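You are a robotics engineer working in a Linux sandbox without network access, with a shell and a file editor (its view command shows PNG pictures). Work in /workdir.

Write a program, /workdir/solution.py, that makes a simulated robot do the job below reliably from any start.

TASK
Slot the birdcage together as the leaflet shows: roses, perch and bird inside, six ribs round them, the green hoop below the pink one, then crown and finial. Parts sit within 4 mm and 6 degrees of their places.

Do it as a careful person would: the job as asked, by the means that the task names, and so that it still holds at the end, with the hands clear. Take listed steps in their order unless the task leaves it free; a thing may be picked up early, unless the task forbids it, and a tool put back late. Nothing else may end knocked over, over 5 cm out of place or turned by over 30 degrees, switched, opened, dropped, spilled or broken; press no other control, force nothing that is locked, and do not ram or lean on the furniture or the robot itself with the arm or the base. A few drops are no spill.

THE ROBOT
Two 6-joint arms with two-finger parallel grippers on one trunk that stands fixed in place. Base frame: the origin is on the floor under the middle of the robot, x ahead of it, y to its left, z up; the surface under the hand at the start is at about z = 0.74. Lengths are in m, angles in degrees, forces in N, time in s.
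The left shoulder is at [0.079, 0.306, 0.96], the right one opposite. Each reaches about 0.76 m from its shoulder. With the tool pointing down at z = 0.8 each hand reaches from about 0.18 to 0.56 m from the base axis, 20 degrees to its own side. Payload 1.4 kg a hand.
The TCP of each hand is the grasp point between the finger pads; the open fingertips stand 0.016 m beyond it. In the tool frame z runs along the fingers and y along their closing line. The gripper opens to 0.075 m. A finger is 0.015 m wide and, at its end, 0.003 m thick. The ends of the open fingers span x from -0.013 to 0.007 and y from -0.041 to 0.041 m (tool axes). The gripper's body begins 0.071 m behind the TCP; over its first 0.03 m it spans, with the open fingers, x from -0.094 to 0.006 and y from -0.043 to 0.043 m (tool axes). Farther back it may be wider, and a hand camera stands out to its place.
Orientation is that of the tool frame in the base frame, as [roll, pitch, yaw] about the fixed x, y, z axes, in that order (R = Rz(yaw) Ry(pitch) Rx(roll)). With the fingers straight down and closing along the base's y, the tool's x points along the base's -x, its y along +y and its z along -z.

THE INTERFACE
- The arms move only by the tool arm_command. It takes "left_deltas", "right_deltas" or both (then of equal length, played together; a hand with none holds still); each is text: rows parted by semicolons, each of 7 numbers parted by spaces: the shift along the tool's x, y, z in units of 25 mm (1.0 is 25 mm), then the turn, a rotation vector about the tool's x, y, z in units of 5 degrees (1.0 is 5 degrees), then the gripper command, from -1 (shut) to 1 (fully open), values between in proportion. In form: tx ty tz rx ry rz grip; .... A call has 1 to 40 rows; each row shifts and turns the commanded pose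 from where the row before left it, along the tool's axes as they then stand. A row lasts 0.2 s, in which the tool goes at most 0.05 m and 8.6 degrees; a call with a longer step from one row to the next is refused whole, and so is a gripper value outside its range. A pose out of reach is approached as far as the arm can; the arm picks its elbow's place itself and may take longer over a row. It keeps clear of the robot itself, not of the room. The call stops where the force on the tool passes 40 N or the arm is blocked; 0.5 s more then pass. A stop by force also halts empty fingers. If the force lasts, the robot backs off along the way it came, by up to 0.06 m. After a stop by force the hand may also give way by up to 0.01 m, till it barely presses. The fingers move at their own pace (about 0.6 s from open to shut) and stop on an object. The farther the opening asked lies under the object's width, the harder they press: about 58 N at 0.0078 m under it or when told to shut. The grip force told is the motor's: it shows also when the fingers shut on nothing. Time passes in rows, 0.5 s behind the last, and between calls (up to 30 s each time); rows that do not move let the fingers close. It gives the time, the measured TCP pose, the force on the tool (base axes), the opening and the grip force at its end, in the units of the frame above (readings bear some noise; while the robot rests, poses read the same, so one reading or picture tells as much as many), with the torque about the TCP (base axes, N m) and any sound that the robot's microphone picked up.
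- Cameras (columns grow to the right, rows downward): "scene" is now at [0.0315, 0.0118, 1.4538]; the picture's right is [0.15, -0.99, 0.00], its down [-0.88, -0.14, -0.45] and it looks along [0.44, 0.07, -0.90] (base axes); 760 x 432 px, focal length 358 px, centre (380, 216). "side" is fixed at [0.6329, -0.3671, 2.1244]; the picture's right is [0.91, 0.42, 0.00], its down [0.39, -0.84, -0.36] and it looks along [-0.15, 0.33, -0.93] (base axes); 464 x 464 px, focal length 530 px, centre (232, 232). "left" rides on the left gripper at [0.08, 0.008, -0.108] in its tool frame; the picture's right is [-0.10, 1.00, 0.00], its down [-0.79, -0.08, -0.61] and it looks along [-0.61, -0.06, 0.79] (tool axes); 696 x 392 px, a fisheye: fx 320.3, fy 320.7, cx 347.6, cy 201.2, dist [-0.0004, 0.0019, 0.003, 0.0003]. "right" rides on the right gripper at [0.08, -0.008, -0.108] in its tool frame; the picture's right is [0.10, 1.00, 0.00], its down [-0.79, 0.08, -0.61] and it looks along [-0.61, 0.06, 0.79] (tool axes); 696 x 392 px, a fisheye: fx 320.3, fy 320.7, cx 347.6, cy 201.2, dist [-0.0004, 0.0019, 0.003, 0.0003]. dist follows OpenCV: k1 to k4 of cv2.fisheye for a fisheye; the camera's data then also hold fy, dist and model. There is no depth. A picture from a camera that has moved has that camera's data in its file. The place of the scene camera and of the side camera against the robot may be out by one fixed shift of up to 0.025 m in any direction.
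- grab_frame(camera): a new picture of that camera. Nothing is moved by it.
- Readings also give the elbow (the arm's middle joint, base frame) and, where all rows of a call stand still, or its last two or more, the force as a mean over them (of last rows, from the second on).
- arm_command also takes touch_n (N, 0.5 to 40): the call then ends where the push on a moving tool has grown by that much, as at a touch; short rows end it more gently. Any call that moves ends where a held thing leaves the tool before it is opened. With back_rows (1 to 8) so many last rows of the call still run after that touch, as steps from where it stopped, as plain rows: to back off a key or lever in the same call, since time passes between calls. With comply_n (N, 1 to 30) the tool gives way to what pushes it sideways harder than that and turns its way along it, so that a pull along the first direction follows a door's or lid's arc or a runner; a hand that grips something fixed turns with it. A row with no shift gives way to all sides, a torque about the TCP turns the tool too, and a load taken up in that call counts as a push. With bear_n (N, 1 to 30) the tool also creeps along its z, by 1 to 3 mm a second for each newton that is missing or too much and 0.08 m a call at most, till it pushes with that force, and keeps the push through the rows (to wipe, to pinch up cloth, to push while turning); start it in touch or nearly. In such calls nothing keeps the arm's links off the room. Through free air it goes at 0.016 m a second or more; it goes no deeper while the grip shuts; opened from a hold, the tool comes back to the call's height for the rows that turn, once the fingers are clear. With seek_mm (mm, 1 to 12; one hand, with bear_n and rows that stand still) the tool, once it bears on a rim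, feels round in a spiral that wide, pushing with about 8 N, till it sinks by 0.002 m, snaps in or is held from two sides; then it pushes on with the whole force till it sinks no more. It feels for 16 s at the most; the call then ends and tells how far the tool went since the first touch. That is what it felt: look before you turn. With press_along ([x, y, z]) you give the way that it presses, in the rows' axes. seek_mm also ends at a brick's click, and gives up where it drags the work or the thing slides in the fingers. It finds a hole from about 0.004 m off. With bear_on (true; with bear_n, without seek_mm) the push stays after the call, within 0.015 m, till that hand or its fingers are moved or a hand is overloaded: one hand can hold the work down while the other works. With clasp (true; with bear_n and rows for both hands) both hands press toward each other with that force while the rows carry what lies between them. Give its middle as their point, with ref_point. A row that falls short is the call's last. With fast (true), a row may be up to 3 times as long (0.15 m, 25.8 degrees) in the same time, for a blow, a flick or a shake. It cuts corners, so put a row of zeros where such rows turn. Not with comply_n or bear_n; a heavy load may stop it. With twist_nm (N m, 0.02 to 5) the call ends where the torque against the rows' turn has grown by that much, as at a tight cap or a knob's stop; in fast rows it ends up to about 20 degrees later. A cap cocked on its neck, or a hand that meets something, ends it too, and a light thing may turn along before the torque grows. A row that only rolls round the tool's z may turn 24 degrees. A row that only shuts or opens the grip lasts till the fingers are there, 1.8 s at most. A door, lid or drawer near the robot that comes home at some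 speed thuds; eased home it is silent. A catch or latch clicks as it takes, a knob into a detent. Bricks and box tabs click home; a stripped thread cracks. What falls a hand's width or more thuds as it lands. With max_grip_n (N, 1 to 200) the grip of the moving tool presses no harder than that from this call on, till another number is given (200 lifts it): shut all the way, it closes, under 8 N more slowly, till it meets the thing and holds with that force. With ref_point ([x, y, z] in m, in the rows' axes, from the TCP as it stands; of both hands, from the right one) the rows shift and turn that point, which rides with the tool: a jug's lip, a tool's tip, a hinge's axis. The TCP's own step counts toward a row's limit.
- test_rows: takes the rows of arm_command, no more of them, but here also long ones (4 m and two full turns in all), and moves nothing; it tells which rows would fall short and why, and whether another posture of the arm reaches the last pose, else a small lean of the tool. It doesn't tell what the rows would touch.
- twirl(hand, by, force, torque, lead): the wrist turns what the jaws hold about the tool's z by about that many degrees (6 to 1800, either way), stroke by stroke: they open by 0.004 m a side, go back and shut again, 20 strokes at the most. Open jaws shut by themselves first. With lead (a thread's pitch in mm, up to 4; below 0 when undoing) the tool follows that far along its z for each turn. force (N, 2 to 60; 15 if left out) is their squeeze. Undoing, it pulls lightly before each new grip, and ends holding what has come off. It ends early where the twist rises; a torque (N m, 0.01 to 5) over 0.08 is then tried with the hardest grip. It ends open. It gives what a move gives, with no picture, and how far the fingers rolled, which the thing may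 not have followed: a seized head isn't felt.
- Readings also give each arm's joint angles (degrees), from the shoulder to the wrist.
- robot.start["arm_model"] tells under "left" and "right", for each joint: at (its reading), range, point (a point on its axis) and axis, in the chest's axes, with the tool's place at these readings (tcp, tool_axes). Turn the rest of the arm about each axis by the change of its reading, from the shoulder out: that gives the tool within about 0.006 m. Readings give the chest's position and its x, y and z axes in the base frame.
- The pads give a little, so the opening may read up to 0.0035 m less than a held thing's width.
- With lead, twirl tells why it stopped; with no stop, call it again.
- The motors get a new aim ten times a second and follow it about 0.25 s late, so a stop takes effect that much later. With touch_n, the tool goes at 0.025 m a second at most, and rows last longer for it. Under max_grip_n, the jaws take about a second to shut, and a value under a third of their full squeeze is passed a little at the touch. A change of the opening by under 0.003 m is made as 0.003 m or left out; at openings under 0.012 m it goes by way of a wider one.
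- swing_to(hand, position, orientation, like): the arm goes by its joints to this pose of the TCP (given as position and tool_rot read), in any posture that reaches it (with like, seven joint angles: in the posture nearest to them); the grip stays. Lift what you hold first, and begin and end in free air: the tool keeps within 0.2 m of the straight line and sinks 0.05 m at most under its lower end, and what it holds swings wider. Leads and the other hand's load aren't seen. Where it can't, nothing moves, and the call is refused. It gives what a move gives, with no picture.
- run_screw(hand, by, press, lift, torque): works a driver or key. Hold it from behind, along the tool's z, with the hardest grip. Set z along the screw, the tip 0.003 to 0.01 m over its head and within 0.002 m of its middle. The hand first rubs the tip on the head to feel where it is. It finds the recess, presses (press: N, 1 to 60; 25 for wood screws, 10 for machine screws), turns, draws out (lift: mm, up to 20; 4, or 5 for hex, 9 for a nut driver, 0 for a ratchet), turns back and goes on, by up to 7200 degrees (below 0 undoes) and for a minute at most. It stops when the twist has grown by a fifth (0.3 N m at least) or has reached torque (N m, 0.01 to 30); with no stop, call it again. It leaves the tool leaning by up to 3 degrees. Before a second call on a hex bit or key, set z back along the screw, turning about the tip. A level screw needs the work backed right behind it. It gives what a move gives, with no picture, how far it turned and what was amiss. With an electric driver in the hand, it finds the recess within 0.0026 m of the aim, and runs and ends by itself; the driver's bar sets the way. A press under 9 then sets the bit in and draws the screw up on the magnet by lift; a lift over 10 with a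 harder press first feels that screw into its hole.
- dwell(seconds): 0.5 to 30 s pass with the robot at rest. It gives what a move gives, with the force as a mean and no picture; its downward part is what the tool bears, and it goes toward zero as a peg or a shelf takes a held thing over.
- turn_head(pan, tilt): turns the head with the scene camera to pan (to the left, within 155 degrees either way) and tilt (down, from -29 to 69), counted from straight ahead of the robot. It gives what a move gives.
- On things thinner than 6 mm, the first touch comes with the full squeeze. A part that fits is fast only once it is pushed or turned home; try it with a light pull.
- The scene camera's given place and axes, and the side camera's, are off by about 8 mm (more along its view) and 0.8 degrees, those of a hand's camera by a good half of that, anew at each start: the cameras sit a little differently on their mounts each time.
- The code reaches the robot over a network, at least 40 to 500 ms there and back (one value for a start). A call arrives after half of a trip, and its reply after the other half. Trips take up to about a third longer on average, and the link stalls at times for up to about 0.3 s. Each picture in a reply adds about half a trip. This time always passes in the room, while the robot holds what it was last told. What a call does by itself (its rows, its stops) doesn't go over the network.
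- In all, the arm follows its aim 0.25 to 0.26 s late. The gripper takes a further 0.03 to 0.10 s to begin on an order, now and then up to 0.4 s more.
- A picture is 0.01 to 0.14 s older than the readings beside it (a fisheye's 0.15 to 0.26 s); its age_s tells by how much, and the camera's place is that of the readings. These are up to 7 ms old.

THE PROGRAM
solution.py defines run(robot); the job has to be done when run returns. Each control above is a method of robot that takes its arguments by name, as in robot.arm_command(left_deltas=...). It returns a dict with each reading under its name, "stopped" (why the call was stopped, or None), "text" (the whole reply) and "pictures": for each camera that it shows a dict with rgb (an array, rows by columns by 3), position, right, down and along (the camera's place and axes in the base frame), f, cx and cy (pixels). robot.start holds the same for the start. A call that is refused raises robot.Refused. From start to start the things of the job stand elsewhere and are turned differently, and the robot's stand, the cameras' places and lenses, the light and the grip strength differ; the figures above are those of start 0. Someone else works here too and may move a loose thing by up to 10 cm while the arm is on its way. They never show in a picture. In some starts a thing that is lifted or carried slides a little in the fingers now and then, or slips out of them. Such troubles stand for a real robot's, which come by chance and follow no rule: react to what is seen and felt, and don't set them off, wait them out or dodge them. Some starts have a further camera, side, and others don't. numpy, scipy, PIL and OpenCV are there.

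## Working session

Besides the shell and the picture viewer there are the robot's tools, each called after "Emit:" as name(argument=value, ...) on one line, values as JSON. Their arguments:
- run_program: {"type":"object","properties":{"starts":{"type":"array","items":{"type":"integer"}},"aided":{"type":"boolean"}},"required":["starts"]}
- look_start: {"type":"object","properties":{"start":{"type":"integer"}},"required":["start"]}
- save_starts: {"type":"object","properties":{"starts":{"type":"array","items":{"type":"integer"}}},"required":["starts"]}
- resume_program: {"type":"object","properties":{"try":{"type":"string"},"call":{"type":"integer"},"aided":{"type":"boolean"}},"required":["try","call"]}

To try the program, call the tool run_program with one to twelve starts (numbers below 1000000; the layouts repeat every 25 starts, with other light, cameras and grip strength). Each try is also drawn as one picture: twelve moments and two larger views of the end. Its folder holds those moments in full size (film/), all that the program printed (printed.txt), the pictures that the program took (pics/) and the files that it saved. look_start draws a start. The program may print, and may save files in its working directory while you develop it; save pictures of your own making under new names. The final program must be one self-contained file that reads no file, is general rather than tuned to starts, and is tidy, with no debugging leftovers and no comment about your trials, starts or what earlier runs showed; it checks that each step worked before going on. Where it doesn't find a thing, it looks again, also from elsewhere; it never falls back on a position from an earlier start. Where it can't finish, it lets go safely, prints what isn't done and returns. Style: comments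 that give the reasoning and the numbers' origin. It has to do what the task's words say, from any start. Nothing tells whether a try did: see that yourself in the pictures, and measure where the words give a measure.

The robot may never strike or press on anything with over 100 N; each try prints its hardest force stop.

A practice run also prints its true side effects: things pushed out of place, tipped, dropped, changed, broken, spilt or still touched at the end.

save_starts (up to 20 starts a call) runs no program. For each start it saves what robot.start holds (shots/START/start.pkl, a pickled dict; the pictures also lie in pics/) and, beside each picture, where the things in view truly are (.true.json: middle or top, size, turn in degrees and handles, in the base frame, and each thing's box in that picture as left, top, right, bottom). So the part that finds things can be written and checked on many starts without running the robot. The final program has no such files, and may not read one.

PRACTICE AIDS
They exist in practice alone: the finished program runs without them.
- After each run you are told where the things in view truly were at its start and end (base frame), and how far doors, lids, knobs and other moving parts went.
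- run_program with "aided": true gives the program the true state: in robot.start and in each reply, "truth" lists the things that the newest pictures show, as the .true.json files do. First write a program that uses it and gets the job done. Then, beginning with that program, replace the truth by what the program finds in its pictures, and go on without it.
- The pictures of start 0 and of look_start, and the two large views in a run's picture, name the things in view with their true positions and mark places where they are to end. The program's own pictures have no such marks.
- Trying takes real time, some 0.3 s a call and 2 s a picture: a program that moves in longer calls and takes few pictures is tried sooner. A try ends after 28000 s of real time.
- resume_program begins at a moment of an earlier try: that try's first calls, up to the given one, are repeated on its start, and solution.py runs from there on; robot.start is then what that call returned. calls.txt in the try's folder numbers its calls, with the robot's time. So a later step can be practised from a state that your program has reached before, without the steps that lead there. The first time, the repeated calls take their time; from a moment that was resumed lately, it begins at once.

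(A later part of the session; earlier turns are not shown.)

```bash
cd /workdir && cat src/h_rig.py src/i_grasps.py src/j_find.py
```

```text
# ----------------------------------------------------------------------------------------------
# The robot, seen from the board: true poses go in and come out, rows and readings stay in here.
# ----------------------------------------------------------------------------------------------

class Trouble(Exception):
    """A step did not work out; the caller looks again and tries anew."""


class Rig:
    def __init__(self, robot):
        self.robot, self.reply = robot, robot.start
        first = {name: View(robot.start["pictures"][name]) for name in ("scene", *HANDS)}
        self.white = dict.fromkeys(first, np.float32([180, 180, 180]))
        self.mount, self.finger_views = dict(MOUNT), {hand: [] for hand in HANDS}
        self.board, places = find_board(first.values()), []
        for name, view in first.items():
            self._balance(name, view)
            view.T = inverse(self.board) @ view.told
            fit = locate_camera(view, spread_of(20, 2.5))
            if fit.support > 0.62:
                places.append(step_between(self.board, view.told @ inverse(fit.T)) * [1, 1, 0, 0, 0, 1])
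        self.board = nudged(self.board, np.median(places or [np.zeros(6)], 0))
        self.error = {hand: ArmError(hand, self.reading(hand)) for hand in HANDS}
        self.aim = {hand: self.reading(hand) for hand in HANDS}     # where the rows are thought to have sent the tool
        self.asked = dict.fromkeys(HANDS, WIDEST)                   # the opening that the rows ask for
        self.first_views = [self._from_hand(hand, first[hand], ()) for hand in HANDS] + [self._from_head(first["scene"], ())]

    def reading(self, hand):
        R = Rotation.from_euler("xyz", self.reply[hand + "_tool_rot"], degrees=True).as_matrix()
        return pose(R, np.array(self.reply[hand + "_position"]) * 1000)

    def opening(self, hand):
        return self.reply[hand + "_grip_width"] * 1000

    def tool(self, hand):
        return inverse(self.board) @ self.error[hand].true_pose(self.reading(hand))[0]

    def balls(self, hand):
        centres, radii = arm_balls(hand, self.board, self.tool(hand)[None], self.opening(hand))
        return centres[0], radii

    def look(self, camera, things=()):
        """A new picture, located against the board. things are what may hide the board's marks."""
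        view = View(self.robot.grab_frame(camera=camera)["pictures"][camera])
        return self._from_hand(camera, view, things) if camera in HANDS else self._from_head(view, things)

    def _balance(self, camera, view):
        white = white_of(view)
        self.white[camera] = self.white[camera] if white is None else white
        view.balanced = view.rgb / self.white[camera]

    def _mark_arms(self, view, hands):
        view.screens = [(gripper_solid(round(self.opening(hand))), self.tool(hand)) for hand in HANDS]
        centres, radii = map(np.concatenate, zip(*map(self.balls, hands)))
        view.arms = centres[radii > 20], radii[radii > 20] + 5

    def _from_head(self, view, things):
        self._balance("scene", view)
        self._mark_arms(view, HANDS)
        view.T = inverse(self.board) @ view.told
        fit = locate_camera(view, spread_of(20, 2.5), things)
        view.T, view.located = fit.T, fit.support > LOCATED
        return view

    def _from_hand(self, hand, view, things):
        """Finds where a hand's picture was taken from, and learns the arm's error from that."""
        self._balance(hand, view)
        view.opening = self.opening(hand)
        if len(self.finger_views[hand]) < 4 and self.asked[hand] > 30:
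            self.finger_views[hand].append(view)
            self.mount[hand] = find_mount(hand, self.finger_views[hand])[0]

        def expect():
            self._mark_arms(view, [OTHER[hand]])
            view.tool = self.tool(hand)
            view.T = view.tool @ self.mount[hand]

        expect()
        covariance = spread_turned(self.error[hand].true_pose(self.reading(hand))[1], self.board[:3, :3].T)
        # The second, wider try is for a board that has been nudged.
        for leeway in (spread_of(2, 0.3), spread_of(12, 1.5)):
            fit = locate_camera(view, 2 * spread_at(covariance, (view.T - view.tool)[:3, 3]) + leeway, things)
            view.located = fit.support > LOCATED and fit.count > 80
            if view.located:
                found = fit.T @ inverse(self.mount[hand])
                noise = spread_at(0.3 * fit.covariance, (found - fit.T)[:3, 3]) + spread_of(0.1, 0.03)
                self._learn(hand, found, noise, np.sqrt(np.trace((covariance + noise)[:2, :2])))
                expect()
                break
        return view

    def _learn(self, hand, found, noise, doubt):
        """What the arm's own error can't account for is put down to the board, which lies loose on the table."""
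        expected = self.tool(hand)
        surprise = step_between(found, expected)
        if np.linalg.norm(surprise[:2]) > 3 + 3 * doubt:
            self.board = self.board @ nudged(np.eye(4), surprise * [1, 1, 0, 0, 0, 1], found[:3, 3])
        self.error[hand].learn(self.reading(hand), self.board @ found, spread_turned(noise, self.board[:3, :3]))

    def send(self, hand, aims, pace=40.0, opening=None, pressing=False, **options):
        """Plays rows through these poses, which are readings, at pace mm a row; then sets the jaws to opening.

        Returns why the robot stopped, or None."""
        def size(A, B):
            change = step_between(A, B)
            return max(np.linalg.norm(change[:3]) / pace, np.linalg.norm(change[3:]) / min(8.0, pace / 3))

        stops = [self.aim[hand]]
        for aim, after in zip(aims, [*aims[1:], None]):
            if after is None or size(stops[-1], after) > 1:
                change, count = step_between(stops[-1], aim), int(size(stops[-1], aim)) + 1
                stops += [nudged(stops[-1], change * k / count) for k in range(1, count + 1)]
        rows = [(B, inverse(A) @ B, self.asked[hand]) for A, B in zip(stops, stops[1:])]
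        if opening is not None and (opening != self.asked[hand] or not rows):
            rows.append((stops[-1], np.eye(4), opening))
        for first in range(0, len(rows), 40):
            part = rows[first:first + 40]
            text = "; ".join("%.4f " * 6 % (*S[:3, 3] / 25, *turn_of(S[:3, :3]) / 5) + "%.3f" % (2 * jaws / WIDEST - 1)
                             for _, S, jaws in part)
            self.reply = self.robot.arm_command(**{hand + "_deltas": text}, **options)
            stopped, read, error = self.reply["stopped"], self.reading(hand), self.error[hand]
            if stopped:
                self.aim[hand] = read
                error.moved_to(read)
                return stopped
            for aim, _, _ in part[:-1]:
                if abs(joints_for(hand, aim)[0][0] - error.last_joints[0]) > 0.5:
                    error.moved_to(aim)
            error.moved_to(read)
            self.aim[hand], _, self.asked[hand] = part[-1]
            if not pressing:
                # A free tool comes to rest a millimetre off its aim, now here, now there; a larger miss means
                # that the aim wasn't where it was thought to be.
                miss = step_between(self.aim[hand], read)
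                self.aim[hand] = nudged(self.aim[hand], miss * (1.0 if np.abs(miss).max() > 3 else 0.6))
        return None

    def follow(self, hand, way, **options):
        return self.send(hand, [self.error[hand].reading_for(self.board @ T) for T in way], **options)

    def move(self, hand, goal, pace=12.0, **options):
        return self.follow(hand, straight(self.tool(hand), goal), pace=pace, **options)

    def shift(self, hand, by, pace=12.0, **options):
        """A straight move from the present aim, so that nothing but this shift is asked of the joints."""
        return self.send(hand, [shifted(self.aim[hand], self.board[:3, :3] @ by)], pace=pace, **options)

    def settle(self, hand, goal, within, point=np.zeros(3), tries=3):
        """Sends the tool to goal again till a point that rides with it is within so many mm, height counting half."""
        for _ in range(tries):
            if np.linalg.norm((carry(goal, point) - carry(self.tool(hand), point)) * [1, 1, 0.5]) < within:
                return
            if self.move(hand, goal):
                raise Trouble("the %s hand was stopped" % hand)

    def set_jaws(self, hand, opening):
        return self.send(hand, [], opening=opening, pressing=True)
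# ----------------------------------------------------------------------------------------------
# Grasps, and where each part belongs
# ----------------------------------------------------------------------------------------------

# G is the tool's pose in the part's frame. cost ranks them: 0 for a firm, plain hold, 2 for a makeshift.
Grasp = collections.namedtuple("Grasp", "G width cost")
SPARE = 18              # the jaws open by so much more than the part is wide, where there is room


def fan(centre, closing, width, cost=0.0, depths=(7,), both_ways=True, step=15):
    """All grasps that close along one line, the fingers coming from any side. depth: the line's z in the tool."""
    closing = unit(closing)
    first = unit(np.cross(closing, Z if abs(closing[2]) < 0.9 else X))
    grasps = []
    for y in (closing, -closing)[:1 + both_ways]:
        for angle, depth in itertools.product(range(0, 360, step), depths):
            z = turn(y * angle) @ first
            x = np.cross(y, z)
            # The pad's middle lies further back in x the further up the finger it is.
            grasps.append(Grasp(pose(np.c_[x, y, z], np.array(centre) - depth * z + 0.3 * (14 - depth) * x), width,
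                                cost + 0.15 * max(depth - 7, 0)))
    return grasps


def off_a_top(grasps, up, underside):
    """For a flat part that lies on the mat: these grasps raised till the fingertips end 1 mm over its underside."""
    raised = []
    for G, width, cost in grasps:
        if G[:3, 2] @ up < -0.6:
            lowest = (carry(G, [[FINGER_FRONT, 0, 16], [FINGER[0, 1], 0, 16]]) @ up).min()
            raised.append(Grasp(shifted(G, up * (underside + 1 - lowest)), width, cost + 1))
    return raised


def rib_grasps():
    """By its faces at five heights, or, less firmly, by its edges. The lower, the nearer the hold is to the tab."""
    grasps = [g for r, z, cost in ((63, 22, 0.5), (60.5, 50, 0), (59, 75, 0), (55.5, 100, 0.2), (52.5, 120, 1))
              for g in fan([r - SLOT_RADIUS, 0, z], Y, RIB_THICKNESS, cost, depths=(3, 9))]
    for r, z, width in ((63.2, 22, 18), (60, 58, 12.5), (59, 75, 14)):
        edges = fan([r - SLOT_RADIUS, 0, z], X, width, 1.5)
        grasps += edges + off_a_top(edges, Y, -RIB_THICKNESS / 2) + off_a_top(edges, -Y, -RIB_THICKNESS / 2)
    return grasps


def hoop_grasps(inner):
    grasps = fan([-inner - 26, 0, 3], Y, 14, depths=(9, 12))
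    return grasps + off_a_top(grasps[::2], Z, 0)


def without_clashes(kind, grasps):
    """Those grasps whose open fingers come in clear of the part itself, and that shut on nothing wider."""
    tree, kept = cKDTree(SOLIDS[kind].skin(1.5)), []
    for grasp in grasps:
        gaps = []
        for opening, back in ((grasp.width + 4, 0), (grasp.width + SPARE, 15), (grasp.width + SPARE, 35)):
            centres, radii = gripper_balls(round(opening))
            gaps.append(tree.query(carry(grasp.G, centres - Z * back), distance_upper_bound=50)[0] - radii)
            gaps.append(gaps[-1][radii > 9] - 4)
        if np.concatenate(gaps).min() > 0:
            kept.append(grasp)
    return kept


# A round part's twins stand in for the grasps that close the other way round.
GRASPS = {kind: without_clashes(kind, grasps) for kind, grasps in {
    "rose": fan(Z * 15.5, Y, 27, depths=(5, 9), both_ways=False, step=10),
    "perch": (fan(Z * 46.5, Y, 16, depths=(7, 11), both_ways=False, step=10)
              + fan(Z * 24, Y, 14, 1.0, depths=(7, 11), both_ways=False, step=10)),
    "finial": fan(Z * 15, Y, 16, depths=(7, 11), both_ways=False, step=10),
    "crown": fan(Z * 6.5, Y, 55, depths=(10, 13), both_ways=False, step=10),
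    "bird": (fan([-1, 0, 15], Y, 22, depths=(7, 11))                                # across the wings
             + fan(Z * -3, X, 12, 1.0, depths=(9, 13))                              # by the peg and its collar
             + fan([-22, 0, 16.5], [0.42, 0, 0.91], 3, 1.5, depths=(9, 13))),       # by the tail
    "rib": rib_grasps(),
    "green hoop": hoop_grasps(GREEN_INNER),
    "pink hoop": hoop_grasps(PINK_INNER),
}.items()}

ROUND = ("rose", "perch", "finial", "crown")


def twins(kind):
    """The turns that leave a part looking the same."""
    step = 15 if kind in ROUND else 180 if "hoop" in kind else 360
    return np.array([pose(turn(Z * a)) for a in range(0, 360, step)])


def in_slot(angle):
    return pose(turn(Z * angle), heading(angle) * SLOT_RADIUS + Z * FLOOR_TOP)


def over_floor(height, yaw=0.0):
    return pose(turn(Z * yaw), Z * (FLOOR_TOP + height))


# The leaflet's order. The far ribs go in first, while the near side is still open to reach through. The hoops lie on
# the ribs' two ledges with their tabs front and back, the crown on the ribs' shoulders; the bird looks to the right.
PLACES = ([("rose", pose(p=heading(angle) * ROSE_RADIUS + Z * FLOOR_TOP)) for angle in (60, -60, 180)]
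          + [("perch", over_floor(0)), ("bird", over_floor(51, -70))]
          + [("rib", in_slot(angle)) for angle in (30, -30, -90, 90, 150, -150)]
          + [("green hoop", over_floor(35)), ("pink hoop", over_floor(87)), ("crown", over_floor(155)),
             ("finial", over_floor(176))])
IN_RACK = [pose(turn(Z * 180), [-14.3, 145 + 46 * k, RACK_TOP]) for k in range(6)]
ON_RAILS = {"green hoop": pose(p=[10, -187, 8]), "pink hoop": pose(p=[10, -366, 8])}

# How far above its place a part first has to fit (a peg's length; for the green hoop the upper ledge, for the pink one
# where the ribs' arcs begin), and how far above it the part is free to move sideways.
ENTRY = {"rose": 8, "perch": 10, "bird": 8, "rib": 18, "green hoop": 52, "pink hoop": 24, "crown": 10, "finial": 8}
FREE = {"rose": 20, "perch": 22, "bird": 18, "rib": 28, "green hoop": 145, "pink hoop": 93, "crown": 22, "finial": 18}
STAND_OFF = 35          # the hand comes in, and backs off, along its fingers by this much

Stance = collections.namedtuple("Stance", "cost hand grasp tool opening")


def backed(poses, distance, up=0.0):
    poses = np.array(poses)
    poses[..., :3, 3] += up * Z - distance * poses[..., :3, 2]
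    return poses


def stances(room, hand, kind, T, lift, grasps, margin=1.0):
    """The ways in which a hand can hold a part that is at T, open there, back off, and go up by lift; best first.

    Plans are made with a margin of 1; less is asked of a hold that is already taken."""
    tools = (T @ twins(kind))[:, None] @ np.array([g.G for g in grasps])
    which, tools = np.tile(np.arange(len(grasps)), len(tools)), tools.reshape(-1, 4, 4)
    reach = np.min([joints_for(hand, room.board @ poses)[1]
                    for poses in (tools, backed(tools, STAND_OFF), backed(tools, 0, lift))], 0)
    left = reach > 7 * margin
    left[left] = room.roughly_clear(tools[left], 2 * margin)
    found = []
    for width, (spare, tightness) in itertools.product({g.width for g in grasps}, ((SPARE, 0.0), (10, 1.5))):
        those = np.nonzero(left & np.array([g.width == width for g in grasps])[which])[0]
        opening, gaps = min(width + spare, WIDEST), np.full(len(those), 30.0)
        for back, up, jaws in ((0, 0, opening), (15, 0, opening), (STAND_OFF, 0, opening), (0, lift / 2, width), (0, lift, width)):
            clear = gaps > 2.5 * margin
            if clear.any():
                gaps[clear] = np.minimum(gaps[clear], room.clearance(hand, backed(tools[those[clear]], back, up), jaws))
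        for k, gap in zip(those[gaps > 2.5 * margin], gaps[gaps > 2.5 * margin]):
            left[k], grasp = False, grasps[which[k]]
            found.append(Stance(grasp.cost / 2 + tightness + 6 / gap + 25 / min(reach[k], 35), hand, grasp, tools[k], opening))
    return sorted(found, key=lambda s: s.cost)


def best_of_each(stances_):
    """The cheapest stance for each hand and grasp, from a list that is sorted by cost."""
    best = {}
    for stance in stances_:
        best.setdefault((stance.hand, id(stance.grasp)), stance)
    return best
# ----------------------------------------------------------------------------------------------
# Finding loose parts: patches of a part's colour, then every way that it can lie, then its outline
# ----------------------------------------------------------------------------------------------

MAIN_COLOUR = {"rose": "rose", "perch": "gold", "bird": "blue", "rib": "white", "green hoop": "green",
               "pink hoop": "pink", "crown": "gold", "finial": "white"}

# The turns in which each shape comes to rest on a level top. The bird's round body lets it roll a long way over.
RESTS = {"rose": [Y * 0, Y * 61, Y * 145], "perch": [Y * 91, Y * 180], "finial": [Y * 0, Y * 90], "crown": [Y * 0, Y * 180],
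         "bird": [X * side * roll for side in (-1, 1) for roll in (76, 90, 105, 120, 135)] + [Y * -46, Y * -160],
         "rib": [X * -90, X * 90], "green hoop": [Y * 0], "pink hoop": [Y * 0]}
PEG_DEPTH = {"rose": 8, "perch": 10, "bird": 8, "finial": 8}

Sighting = collections.namedtuple("Sighting", "score T covariance")
CONVINCING = 0.62       # a part in plain view scores 0.7 to 0.9, a patch that only has its colour under 0.6


def evidence(view, pixels, colours, known, depth=0.0):
    """For each colour, from 0 to 1: how far these pixels show it rather than what is known to be there.

    Where something known stands nearer than depth, or an arm is in the way, nothing can be told: 0.4."""
    eye, rays, rgb = view.T[:3, 3], view.rays(pixels), sample(view.balanced, pixels)
    ground = view.on_level(pixels, 0)
    expected = np.where(in_box(ground, MAT), COLOUR_NAMES.index("mat"), COLOUR_NAMES.index("wood"))
    nearest = np.full(len(rays), np.inf)
    for solid, T in [*known, *view.screens]:
        distance, colour = solid.cast(T, eye, rays)
        expected, nearest = np.where(distance < nearest, colour, expected), np.minimum(distance, nearest)
    blind = (nearest < depth) | ~view.shows(pixels) | behind_balls(eye, rays, np.inf, view.arms)
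    usual = likeness(rgb, expected)
    return [np.where(blind, 0.4, (likeness(rgb, c) + 0.04) / (likeness(rgb, c) + usual + 0.16)) for c in colours]


def patches(view, kind, known):
    """The middles of the patches on the table that have a part's colour and about its size, largest first."""
    solid, colour = SOLIDS[kind], COLOUR_NAMES.index(MAIN_COLOUR[kind])
    v, u = np.nonzero(likeness(cv2.GaussianBlur(view.balanced, (0, 0), 0.8), colour) > 0.4)
    ground = view.on_level(np.c_[u, v], 10)
    keep = in_box(ground, (-400, LEAFLET_FRONT, -650, 650))
    keep[keep] = evidence(view, np.c_[u, v][keep], [colour], known)[0] > 0.6
    mask = np.zeros((view.height, view.width), np.uint8)
    mask[v[keep], u[keep]] = 1
    mask = cv2.morphologyEx(cv2.morphologyEx(mask, cv2.MORPH_OPEN, np.ones((2, 2))), cv2.MORPH_CLOSE, np.ones((5, 5)))
    _, _, stats, middles = cv2.connectedComponentsWithStats(mask)
    mm = np.linalg.norm(view.on_level(middles[1:], 10) - view.T[:3, 3], axis=1) / view.f[0]
    share = stats[1:, 4] * mm ** 2 / (len(solid.skin()) * 2.5 ** 2 / 5)       # a shape shows about a fifth of its skin
    fits = (share > 0.15) & (share < 6) & (mm < 2.6) & (stats[1:, 4] > 12)
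    return middles[1:][fits][np.argsort(-share[fits])]


def rest_poses(kind, view, pixel):
    """Every way in which a part can lie with its middle seen at this pixel, and whether the ground there is level."""
    solid, eye, ray = SOLIDS[kind], view.T[:3, 3], view.rays(pixel)
    large, level = solid.radius > 50, 0.0
    for _ in range(2):
        spot = view.on_level(pixel, level + (3 if large else 12))
        around = support_under(spot + solid.radius * np.outer([0.3, 0.6, 0.9], heading(np.arange(0, 360, 10))).reshape(-1, 3))
        level = np.percentile(around, 96 if large else 50)
    poses = []
    for rest in RESTS[kind]:
        standing = kind in ROUND and rest[1] % 180 == 0
        height = -((solid.all_corners - solid.middle) @ turn(rest)[2]).min()
        middle = eye + ray * (level + height - eye[2]) / ray[2]
        for yaw in range(0, 1 if standing else 180 if "hoop" in kind else 360, 6 if large else 15):
            R = turn(Z * yaw) @ turn(rest)
            poses.append(pose(R, middle - R @ solid.middle))
    return np.array(poses), np.ptp(around) == 0


def in_holes(kind, view, pixel):
    """The poses of a part that stands with its peg in one of the strip's holes and is seen at this pixel."""
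    holes = [hole for hole in STRIP_HOLES if kind in PEG_DEPTH
             and np.linalg.norm(view.on_level(pixel, STRIP_TOP + SOLIDS[kind].middle[2]) - hole - SOLIDS[kind].middle) < 14]
    return [pose(turn(Z * yaw), hole) for hole in holes for yaw in range(0, 1 if kind in ROUND else 360, 15)]


class Cutout:
    """The evidence round one pixel on a coarse raster, against which a part's filled outline is scored."""

    def __init__(self, view, kind, pixel, known):
        self.view, self.solid, self.pixel = view, SOLIDS[kind], pixel
        distance = np.linalg.norm(view.on_level(pixel, 10) - view.T[:3, 3])
        cell = 2.0 if self.solid.radius > 50 else 1.2                          # mm
        self.step, self.half = cell * view.f[0] / distance, int(1.3 * self.solid.radius / cell) + 5
        self.slack, self.weight = int(0.6 * self.solid.radius / cell), 1 / distance
        grid = np.mgrid[-self.half - self.slack:self.half + self.slack + 1, -self.half - self.slack:self.half + self.slack + 1]
        self.main = COLOUR_NAMES.index(MAIN_COLOUR[kind])
        self.colours = sorted(set(self.solid.colours))
        maps = evidence(view, pixel + self.step * grid[::-1].reshape(2, -1).T, self.colours, known, distance - 25)
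        self.maps = {c: m.reshape(grid[0].shape).astype(np.float32) for c, m in zip(self.colours, maps)}

    def score(self, T, slide=True):
        """How well the part at T covers the evidence, 0 to 1, and T slid along the ground to where it does so best."""
        solid, size = self.solid, 2 * self.half + 1
        spots = (self.view.pixels(carry(T, solid.all_corners)) - self.pixel) / self.step + self.half
        pieces = np.split(np.int32(spots * 8), np.cumsum([len(c) for c in solid.corners])[:-1])
        label = np.zeros((size, size), np.uint8)
        for k in np.argsort(-np.linalg.norm(carry(T, solid.middles) - self.view.T[:3, 3], axis=1)):
            cv2.fillConvexPoly(label, cv2.convexHull(pieces[k]), int(solid.colours[k]) + 1, shift=3)
        rim = (cv2.dilate(label, np.ones((7, 7), np.uint8)) > 0) & (label == 0)
        i = j = self.slack
        if slide:
            stencil = np.float32(label == self.main + 1) - 0.5 * np.float32(rim)
            j, i = cv2.minMaxLoc(cv2.matchTemplate(self.maps[self.main], stencil, cv2.TM_CCORR))[3]
        maps = {c: m[i:i + size, j:j + size] for c, m in self.maps.items()}
        # The small pieces of another colour tell which way a part points, so they count double.
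        weights = {c: (label == c + 1) * (1 if c == self.main else 2) for c in self.colours}
        score = (sum(np.sum(weights[c] * maps[c]) for c in self.colours)
                 / (sum(map(np.sum, weights.values())) + np.sum(np.maximum(maps[self.main][rim] - 0.3, 0)) + 1))
        height = carry(T, solid.middle)[2]
        there = self.view.on_level(self.pixel + self.step * np.array([[j - self.slack, i - self.slack], [0, 0]]), height)
        return score, shifted(T, there[0] - there[1])


def about_middle(solid, T, mm, degrees):
    """A covariance given about a part's middle, told about its origin."""
    return spread_at(spread_of(mm, degrees), -T[:3, :3] @ solid.middle)


def seen_by(views, point):
    return [view for view in views if unhidden(view, point[None], view.screens, 25)[0]]


def sight_at(views, kind, pixel, known, hunches=()):
    """The likeliest pose of a part at a pixel of the first view, judged in all. hunches: poses it is thought to have."""
    solid, view = SOLIDS[kind], views[0]
    cutout, (poses, level) = Cutout(view, kind, pixel, known), rest_poses(kind, view, pixel)
    trials = [(*cutout.score(T), 0.5 if level else 3.0) for T in poses]
    trials += [(*cutout.score(T, False), 0.3) for T in in_holes(kind, view, pixel)]
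    trials = [t for t in sorted(trials, key=lambda t: -t[0])[:24] if t[0] > 0.3]
    if not trials and not hunches:
        return Sighting(0.0, None, None)
    middle = carry(hunches[0] if hunches else trials[0][1], solid.middle)
    others = [Cutout(v, kind, v.pixels(middle), known) for v in seen_by(views[1:], middle)[:2]]

    def joint(score, T):
        return np.average([score] + [c.score(T, False)[0] for c in others], weights=[c.weight for c in (cutout, *others)])

    chosen = []
    for _, T, give in sorted(trials, key=lambda t: -joint(*t[:2])):
        if len(chosen) < 4 and all(difference(kind, T, U)[1] > 25 or g != give for U, g in chosen):
            chosen.append((T, give))
    found = []
    for T, give in [*chosen, *((T, 1.0) for T in hunches)]:
        tip = 8 if kind == "bird" or give > 1 else 2.5
        fit = fit_solid(solid, T, about_middle(solid, T, [3, 3, give], [tip, tip, 8]),
                        [c.view for c in (cutout, *others)], known, tries=500)
        found.append(Sighting((fit.support + joint(cutout.score(fit.T, False)[0], fit.T)) / 2, fit.T, fit.covariance))
    return max(found, key=lambda s: s.score)


def sightings(views, kind, known, wanted):
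    """Up to so many parts of a kind that the views show and that aren't among the known things."""
    spots = [(np.linalg.norm(view.on_level(pixel, 10) - view.T[:3, 3]), k, pixel)
             for k, view in enumerate(views) for pixel in patches(view, kind, known)[:6]]
    found = []
    for _, k, pixel in sorted(spots, key=lambda s: s[0]):
        middles = [carry(s.T, SOLIDS[kind].middle) for s in found]
        if any(np.linalg.norm(views[k].on_level(pixel, m[2]) - m) < SOLIDS[kind].radius for m in middles):
            continue
        sighting = sight_at([views[k], *views[:k], *views[k + 1:]], kind, pixel, known)
        if sighting.score > CONVINCING and all(difference(kind, sighting.T, s.T)[0] > 15 for s in found):
            found.append(sighting)
        if sum(s.score > CONVINCING + 0.15 for s in found) >= wanted:
            break
    return sorted(found, key=lambda s: -s.score)[:wanted]


def difference(kind, A, B):
    """How many mm and degrees lie between two poses of a part, not counting turns that leave it the same."""
    middle = SOLIDS[kind].middle
    apart = np.linalg.norm(carry(A, middle) - carry(B, middle))
    if kind in ROUND:
        return apart, angle_between(A[:3, 2], B[:3, 2])
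    return apart, min(np.linalg.norm(step_between(A, B @ twin)[3:]) for twin in twins(kind))
```

```bash
cd /workdir && cat src/k_plan.py; cat tools/env.py tools/t27.py dev.py solution.py
```

```text
# ----------------------------------------------------------------------------------------------
# Planning. A part goes to its place in the hand that picks it up if one grasp serves at both ends;
# else it changes hands in the air, or is set down where, and turned as, it can be taken better.
# ----------------------------------------------------------------------------------------------

PICK_LIFT = 30
SIGHT = np.array([-0.33, 0, 0.94])        # in the tool: the camera's best line of sight, clear of the fingertips

Meeting = collections.namedtuple("Meeting", "cost hold giver_tool taker")
Relay = collections.namedtuple("Relay", "cost hold stance")


def either_hand(room, kind, T, lift, grasps):
    return sorted((s for hand in HANDS for s in stances(room, hand, kind, T, lift, grasps)), key=lambda s: s.cost)


def direct_pick(picks, placings):
    """The cheapest pick whose hand and grasp also serve at the place, as (cost, pick), or None."""
    best = best_of_each(placings)
    pairs = [(pick.cost + best[key].cost, pick) for key, pick in best_of_each(picks).items() if key in best]
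    return min(pairs, key=lambda pair: pair[0], default=None)


@functools.lru_cache(2)
def giving_poses(hand):
    """Easy poses in the space that both arms share (base frame), with a cost that keeps the part low over the table."""
    turns = [tool_turn(*angles) for angles in itertools.product(range(-180, 180, 20), (15, 35, 55, 75), range(-90, 91, 30))]
    spots = np.array(list(itertools.product((290, 345, 400), range(-160, 161, 80), (830, 870, 920, 980))), float)
    poses = np.tile(np.eye(4), (len(spots), len(turns), 1, 1))
    poses[..., :3, :3], poses[..., :3, 3] = turns, spots[:, None]
    poses = poses.reshape(-1, 4, 4)
    reach = np.minimum(*(joints_for(hand, T)[1] for T in (poses, backed(poses, STAND_OFF))))
    poses, reach = poses[reach > 15], reach[reach > 15]
    return poses, 25 / np.minimum(reach, 35) + (poses[:, 2, 3] - 830) / 100 + (400 - poses[:, 0, 3]) / 150


def gap_between_grippers(relative, widths):
    """The least gap while the taker comes in open and shuts, and the giver opens. relative: taker in giver."""
    gap = np.inf
    for giver, taker, back in ((SPARE, 0, 0), (0, SPARE, 0), (0, SPARE, 18), (0, 0, 0), (SPARE, 0, -18)):
        (a, r), (b, s) = (gripper_balls(round(min(w + spare, WIDEST))) for w, spare in zip(widths, (giver, taker)))
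        gap = min(gap, (cdist(a + Z * min(back, 0), carry(relative, b - Z * max(back, 0))) - r[:, None] - s).min())
        if gap < 4:
            break
    return gap


def find_meeting(room, kind, holds, takings):
    """The best way to pass a part from one of the holds to one of the takings of the other hand, or None."""
    solid, turns = SOLIDS[kind], twins(kind)[::3 if kind in ROUND else 1]
    pairs = [(hold.cost + taking.cost, hold, taking, inverse(hold.grasp.G) @ twin @ taking.grasp.G)
             for hold in best_of_each(holds).values() for taking in best_of_each(takings).values()
             if hold.hand != taking.hand for twin in turns]
    # Two grippers can't come from nearly the same side; and the further apart they hold, the safer.
    pairs = sorted((p for p in pairs if p[3][2, 2] < 0.45), key=lambda p: p[0] + 30 / (10 + np.linalg.norm(p[3][:3, 3])))
    givers, found, tried = {}, [], 0
    for cost, hold, taking, relative in pairs[:3000]:
        gap = gap_between_grippers(relative, (hold.grasp.width, taking.grasp.width))
        if gap < 4:
            continue
        if hold.hand not in givers:
            poses, costs = giving_poses(hold.hand)
            poses = inverse(room.board) @ poses
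            clear = room.roughly_clear(poses, 20)
            givers[hold.hand] = poses[clear], costs[clear]
        poses, costs = givers[hold.hand]
        takers = poses @ relative
        reach = np.minimum(*(joints_for(taking.hand, room.board @ T)[1] for T in (takers, backed(takers, STAND_OFF))))
        those = np.nonzero(reach > 12)[0]
        those = those[room.roughly_clear(takers[those], 20) & room.roughly_clear(backed(takers[those], STAND_OFF), 15)]
        # The taker's camera should have the mat behind the part, and not the bright wall.
        costs = cost + 15 / min(gap, 25) + costs + 25 / np.clip(reach, 1, 35) + 1.5 * (takers[:, 2, :3] @ SIGHT + 1)
        opening, load = min(taking.grasp.width + SPARE, WIDEST), (solid, inverse(hold.grasp.G))
        for k in those[np.argsort(costs[those])[:12]]:
            (a, r), (b, s) = (arm_balls(hand, room.board, T[None], WIDEST) for hand, T in ((hold.hand, poses[k]), (taking.hand, takers[k])))
            arms_apart = (cdist(a[0, r > 25], b[0, s > 25]) - r[r > 25, None] - s[s > 25]).min() > 20
            if (arms_apart and room.clearance(hold.hand, np.array([poses[k], backed(poses[k], STAND_OFF)]), 40, load).min() > 18
                    and room.clearance(taking.hand, np.array([takers[k], backed(takers[k], STAND_OFF)]), opening).min() > 15):
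                found.append(Meeting(costs[k], hold, poses[k], taking._replace(tool=takers[k], opening=opening)))
                break
        tried += 1
        if len(found) >= 8 or tried > (40 if found else 200):
            break
    return min(found, key=lambda m: m.cost, default=None)


def free_spots(room, kind):
    """Places on the bare mat with room round them, those midway between the arms first, no two close together."""
    radius = SOLIDS[kind].radius
    spots = np.array([(x, y, 0.0) for x in range(-190, 121, 15) for y in range(-400, 401, 15)])
    spots = spots[in_box(spots, MAT, -radius - 8)]
    space = room.tree.query(spots)[0] - radius
    base = carry(room.board, spots)
    cost = np.hypot((base[:, 0] - 400) / 120, base[:, 1] / 200) + 15 / np.clip(space, 1, 40)
    chosen = []
    for k in np.argsort(cost):
        if space[k] > 8 and all(np.linalg.norm(spots[k] - spot) > 70 for spot in chosen):
            chosen.append(spots[k])
    return chosen[:7]


def find_relay(room, kind, holds, placings, rests, margin=1.0):
    """The best way to set a part down, from one of the holds and in one of the rests, to be taken straight to its place."""
    solid, found = SOLIDS[kind], []
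    holds, placing_grasps = best_of_each(holds), list({id(s.grasp): s.grasp for s in placings}.values())
    for number, spot in enumerate(free_spots(room, kind)):
        for rest in rests:
            for yaw in range(0, 1 if kind in ROUND and abs(rest[2, 2]) > 0.99 else 360, 30):
                R = turn(Z * yaw) @ rest
                T = pose(R, spot - (R @ solid.middle) * [1, 1, 0] - Z * (solid.all_corners @ R[2]).min())
                onward = direct_pick(either_hand(room, kind, T, PICK_LIFT, placing_grasps), placings)
                for hand in {hand for hand, _ in holds} if onward else ():
                    grasps = [hold.grasp for hold in holds.values() if hold.hand == hand]
                    for stance in stances(room, hand, kind, T, PICK_LIFT, grasps, margin)[:20]:
                        hold = holds[hand, id(stance.grasp)]
                        found.append(Relay(hold.cost + stance.cost + onward[0] + 0.2 * number, hold, stance))
        if found and number >= 1:
            break
    return min(found, key=lambda r: r.cost, default=None)


def levelled(kind, T):
    """A round part's pose with its free spin chosen so that its y is level, and stood up straight if it nearly is."""
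    axis = T[:3, 2]
    if kind not in ROUND:
        return T
    if abs(axis[2]) > np.cos(np.radians(5)):
        R = turn(Y * (0 if axis[2] > 0 else 180))
    else:
        y = unit(np.cross(Z, axis))
        R = np.c_[np.cross(y, axis), y, axis]
    return pose(R, carry(T, SOLIDS[kind].middle) - R @ SOLIDS[kind].middle)


def vantages(room, hand, now, points, screens, balls, across=None, distances=(170, 220, 270, 330, 400)):
    """Tool poses from which a hand's camera sees these points past screens and balls, best first.

    With across, a direction from which another camera looks, the best ones look at right angles to that."""
    turns = np.array([tool_turn(*angles) for angles in itertools.product(range(-180, 180, 15), range(0, 61, 12))])
    poses, costs, middle = [], [], points.mean(0)
    for distance, aside in itertools.product(distances, (0, -0.4, 0.4)):
        sight = turns @ unit(SIGHT + Y * aside)
        T = np.tile(np.eye(4), (len(turns), 1, 1))
        T[:, :3, :3], T[:, :3, 3] = turns, middle - distance * sight - turns @ MOUNT[hand][:3, 3]
        cost = distance / 100 + abs(aside) + np.abs(angle_between(sight, -Z) - (30 if across is None else 55)) / 30
        poses.append(T), costs.append(cost + (0 if across is None else 3 * (sight @ unit(across)) ** 2))
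    poses, costs = np.concatenate(poses), np.concatenate(costs)
    joints, reach = joints_for(hand, room.board @ poses)
    costs += np.abs(joints - joints_for(hand, room.board @ now)[0]).max(1) / 100
    those = np.nonzero(reach > 8)[0]
    those = those[room.roughly_clear(poses[those], 22)]
    those = those[np.argsort(costs[those])[:150]]
    those = those[room.clearance(hand, poses[those], 50) > 20][:40]
    for k in those:
        costs[k] += 4 * (1 - in_sight(carry(poses[k], MOUNT[hand][:3, 3]), points, screens, balls).mean())
    return poses[those[np.argsort(costs[those])]]
import sys,glob,pickle,time,json,os
for _f in sorted(glob.glob('/workdir/src/*.py')): exec(compile(open(_f).read(),_f,'exec'))
np.set_printoptions(precision=2,suppress=True,linewidth=200)
_o=dict(globals()); exec(open('/workdir/tools/old_board.py').read(),_o); old_locate=_o['locate_camera']
def rundir(run):
    a=str(run).split('s'); return sorted(glob.glob(f'/workdir/runs/{int(a[0]):03d}_start'+(a[1] if len(a)>1 else '*')))[0]
def load(run,n): return pickle.load(open(f'{rundir(run)}/shot{int(n):03d}.pkl','rb'))
def start(s): return pickle.load(open(f'/workdir/shots/{s}/start.pkl','rb'))
def truth(s):
    out={}
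    for f in sorted(glob.glob(f'/workdir/shots/{s%25}/pics/*.true.json')):
        for t in json.load(open(f))['things']: out[(t['name'],tuple(t['centre']))]=t
    return list(out.values())
def true_board(s):
    t=[t for t in truth(s) if t['name']=='green hoop'][0]; c=np.array(t['centre'])*1000
    return pose(p=[c[0]-10,c[1]+187,746])
def read_pose(rd,h): return pose(Rotation.from_euler('xyz',rd[h+'_tool_rot'],degrees=True).as_matrix(),np.array(rd[h+'_position'])*1000)
_s=open('/workdir/tools/meas.py').read(); exec(_s[_s.index('def ortho'):_s.index('def loc6')])
def loc(run,n):
    d=load(run,n); v=View(d['pic']); B=true_board(int(rundir(run).split('start')[1])); g=inverse(B)@v.told
    r=old_locate(v,g,(12,3)); v.T=r[0] if r else g; v.ok=r is not None; v.read=d['read']; v.tool=inverse(B)@read_pose(d['read'],d['cam']) if d['cam'] in('left','right') else None; v.guess=g; v.hand=d['cam']
    v.opening=d['read'][d['cam']+'_grip_width']*1000 if d['cam'] in HANDS else 0; balance(v)
    return v
def balance(v):
    w=white_of(v); v.balanced=v.rgb/(w if w is not None else np.float32([180,180,180])); return v
def overlay(v,items,centre,half=34,S=300,screens=(),gamma=.75,dots=True):
    c=v.pixels(centre); h=half*v.f[0]/np.linalg.norm(centre-v.T[:3,3]); k=2*h/S; sg=-1 if v.dist is not None else 1
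    im=cv2.warpAffine(v.rgb[:,:,::-1].copy(),np.array([[sg*k,0,c[0]-sg*h],[0,sg*k,c[1]-sg*h]]),(S,S),flags=cv2.INTER_CUBIC|cv2.WARP_INVERSE_MAP)
    im=np.uint8(255*np.clip(im/255,0,1)**gamma).copy()
    for j,(solid,T) in enumerate(items):
        for p in (v.pixels(outline(solid,T,v,[*v.screens,*screens],2.5)[0])-c)*sg/k+S/2: cv2.circle(im,tuple(np.int32(p*16)),12,((0,0,255),(0,255,255),(255,255,0))[j%3],-1,cv2.LINE_AA,4)
    return im
def shot(run,n):
    d=load(run,n); v=View(d['pic']); v.T=d['T']; v.tool=d['tool']; v.located=d['located']; v.balanced=v.rgb/d['white']; v.opening=d['opening']; v.hand=d['cam']; v.d=d; v.n=n
    v.screens=[(gripper_solid(round(v.opening)),v.tool)] if v.tool is not None else []
    return v
def calls(run):
    f=open(rundir(run)+'/calls.pkl','rb'); out=[]
    while True:
        try: out.append(pickle.load(f))
        except EOFError: return out
t0=__import__('time').time()
exec(open('/workdir/tools/env.py').read())
print('load',time.time()-t0,{k:len(g) for k,g in GRASPS.items()})
class R:
    def __init__(s,st): s.start=st
def th(T): z=T[:3,2]; return '%d/%d'%(round(angle_between(z,-Z)),round(np.degrees(np.arctan2(z[1],z[0]))))
def gs(s): return '%s w%d @%s %s c%.1f'%(s.hand[0],s.grasp.width,carry(s.grasp.G,Z*7).round().astype(int).tolist(),th(s.tool) if s.tool is not None else '',s.cost)
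class Dry(Job):
    def pick(s,part,st): print('   pick',gs(st),end=' '); s.hold=Hold(st.hand,part,inverse(st.grasp.G),st.grasp,st.grasp.width)
    def hand_over(s,m): print('-> meet %.1f'%m.cost,th(m.giver_tool),m.giver_tool[:3,3].round(),gs(m.taker),end=' '); r=s.hold.rest; s.hold=Hold(m.taker.hand,s.hold.part,inverse(m.taker.grasp.G),m.taker.grasp,m.taker.grasp.width); s.hold.rest=r
    def set_down(s,st): s.hold.part.T=st.tool@s.hold.P; print('-> down',s.hold.part.T[:3,3].round(),th(st.tool),end=' '); s.hold=None
    def insert(s,n,st): print('-> in',gs(st),end=''); s.hold.part.T=s.target(n); s.hold.part.place=n; s.hold=None
    def search(s,kind=None): raise Trouble('search')
    def regain(s): raise SystemExit
for s in map(int,sys.argv[1:]):
    J=Dry(R(start(s))); J.spot(J.rig.first_views); print('START',s,J.rig.board[:3,3].round(),[p.kind for p in J.lost()])
    for n,(kind,_) in enumerate(PLACES):
        t0=time.time(); print(kind[:6].ljust(6),end='')
        try: J.fill(n)
        except SystemExit:
            p=J.hold.part if J.hold else [p for p in J.parts if p.kind==kind and p.place is None][0]; J.hold=None; p.T=PLACES[n][1]; p.place=n
        print(' %.0fs'%(time.time()-t0),flush=True)
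"""Development harness: loads src, records every call."""
import glob,pickle,time,sys,os,traceback
os.environ['OMP_NUM_THREADS']='1'; os.environ['OPENBLAS_NUM_THREADS']='1'
for _f in sorted(glob.glob('/workdir/src/*.py')): exec(compile(open(_f).read(),_f,'exec'))
cv2.setNumThreads(1)
np.set_printoptions(precision=2,suppress=True,linewidth=200)
_log=open('log.txt','a'); _t0=time.time()
def log(*a):
    print('%5.0f'%(time.time()-_t0),*[('%.2f'%x if isinstance(x,(float,np.floating)) else x) for x in a],file=_log,flush=True)
class Recorder:
    def __init__(s,robot): s._r=robot; s.start=robot.start; s.Refused=robot.Refused; s.calls=0; s.shots=0; s.last=robot.start; s.truth=robot.start.get('truth'); s.f=open('calls.pkl','ab')
    def __getattr__(s,name):
        def call(**k):
            r=getattr(s._r,name)(**k); s.calls+=1
            if r.get('truth'): s.truth=r['truth']
            pickle.dump((name,k,{a:b for a,b in r.items() if a!='pictures'}),s.f); s.f.flush()
            if name=='grab_frame':
                s.shots+=1; s.pic=r['pictures'][k['camera']]
            elif name!='test_rows':
                s.last=r; h='left' if 'left_deltas' in k else 'right'
                o={a:b for a,b in k.items() if not a.endswith('deltas')}
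                log('  #%d'%s.calls,name[:3],h[0],k.get(h+'_deltas','').count(';')+1,o or '','F',np.array(r[h+'_wrist_force']).round(0),'w %.1f/%.0fN'%(r[h+'_grip_width']*1000,r[h+'_grip_force']),r['stopped'] or '')
            return r
        return call
_look=Rig.look
def look(self,hand):
    before=self.tool(hand); v=_look(self,hand); r=self.robot; v.n=r.shots
    pickle.dump(dict(pic=r.pic,cam=hand,read={k:x for k,x in r.last.items() if k!='pictures'},T=v.T,tool=v.tool,located=v.located,white=self.white[hand],opening=v.opening,board=self.board,truth=r.truth,call=r.calls),open('shot%03d.pkl'%r.shots,'wb'))
    log('  #%d'%r.calls,'shot',r.shots,hand[0],'surprise',step_between(before,v.tool) if v.located else 'NOT LOCATED'); return v
Rig.look=look
def run(robot):
    g={'__name__':'dev'}
    exec(compile(open('/workdir/dev.py').read(),'dev.py','exec'),g)
    exec(compile(open('/workdir/exp.py').read(),'exp.py','exec'),g)
    try: g['run'](g['Recorder'](robot))
    except Exception:
        import traceback; g['log'](traceback.format_exc()); print(traceback.format_exc()[-600:])
```

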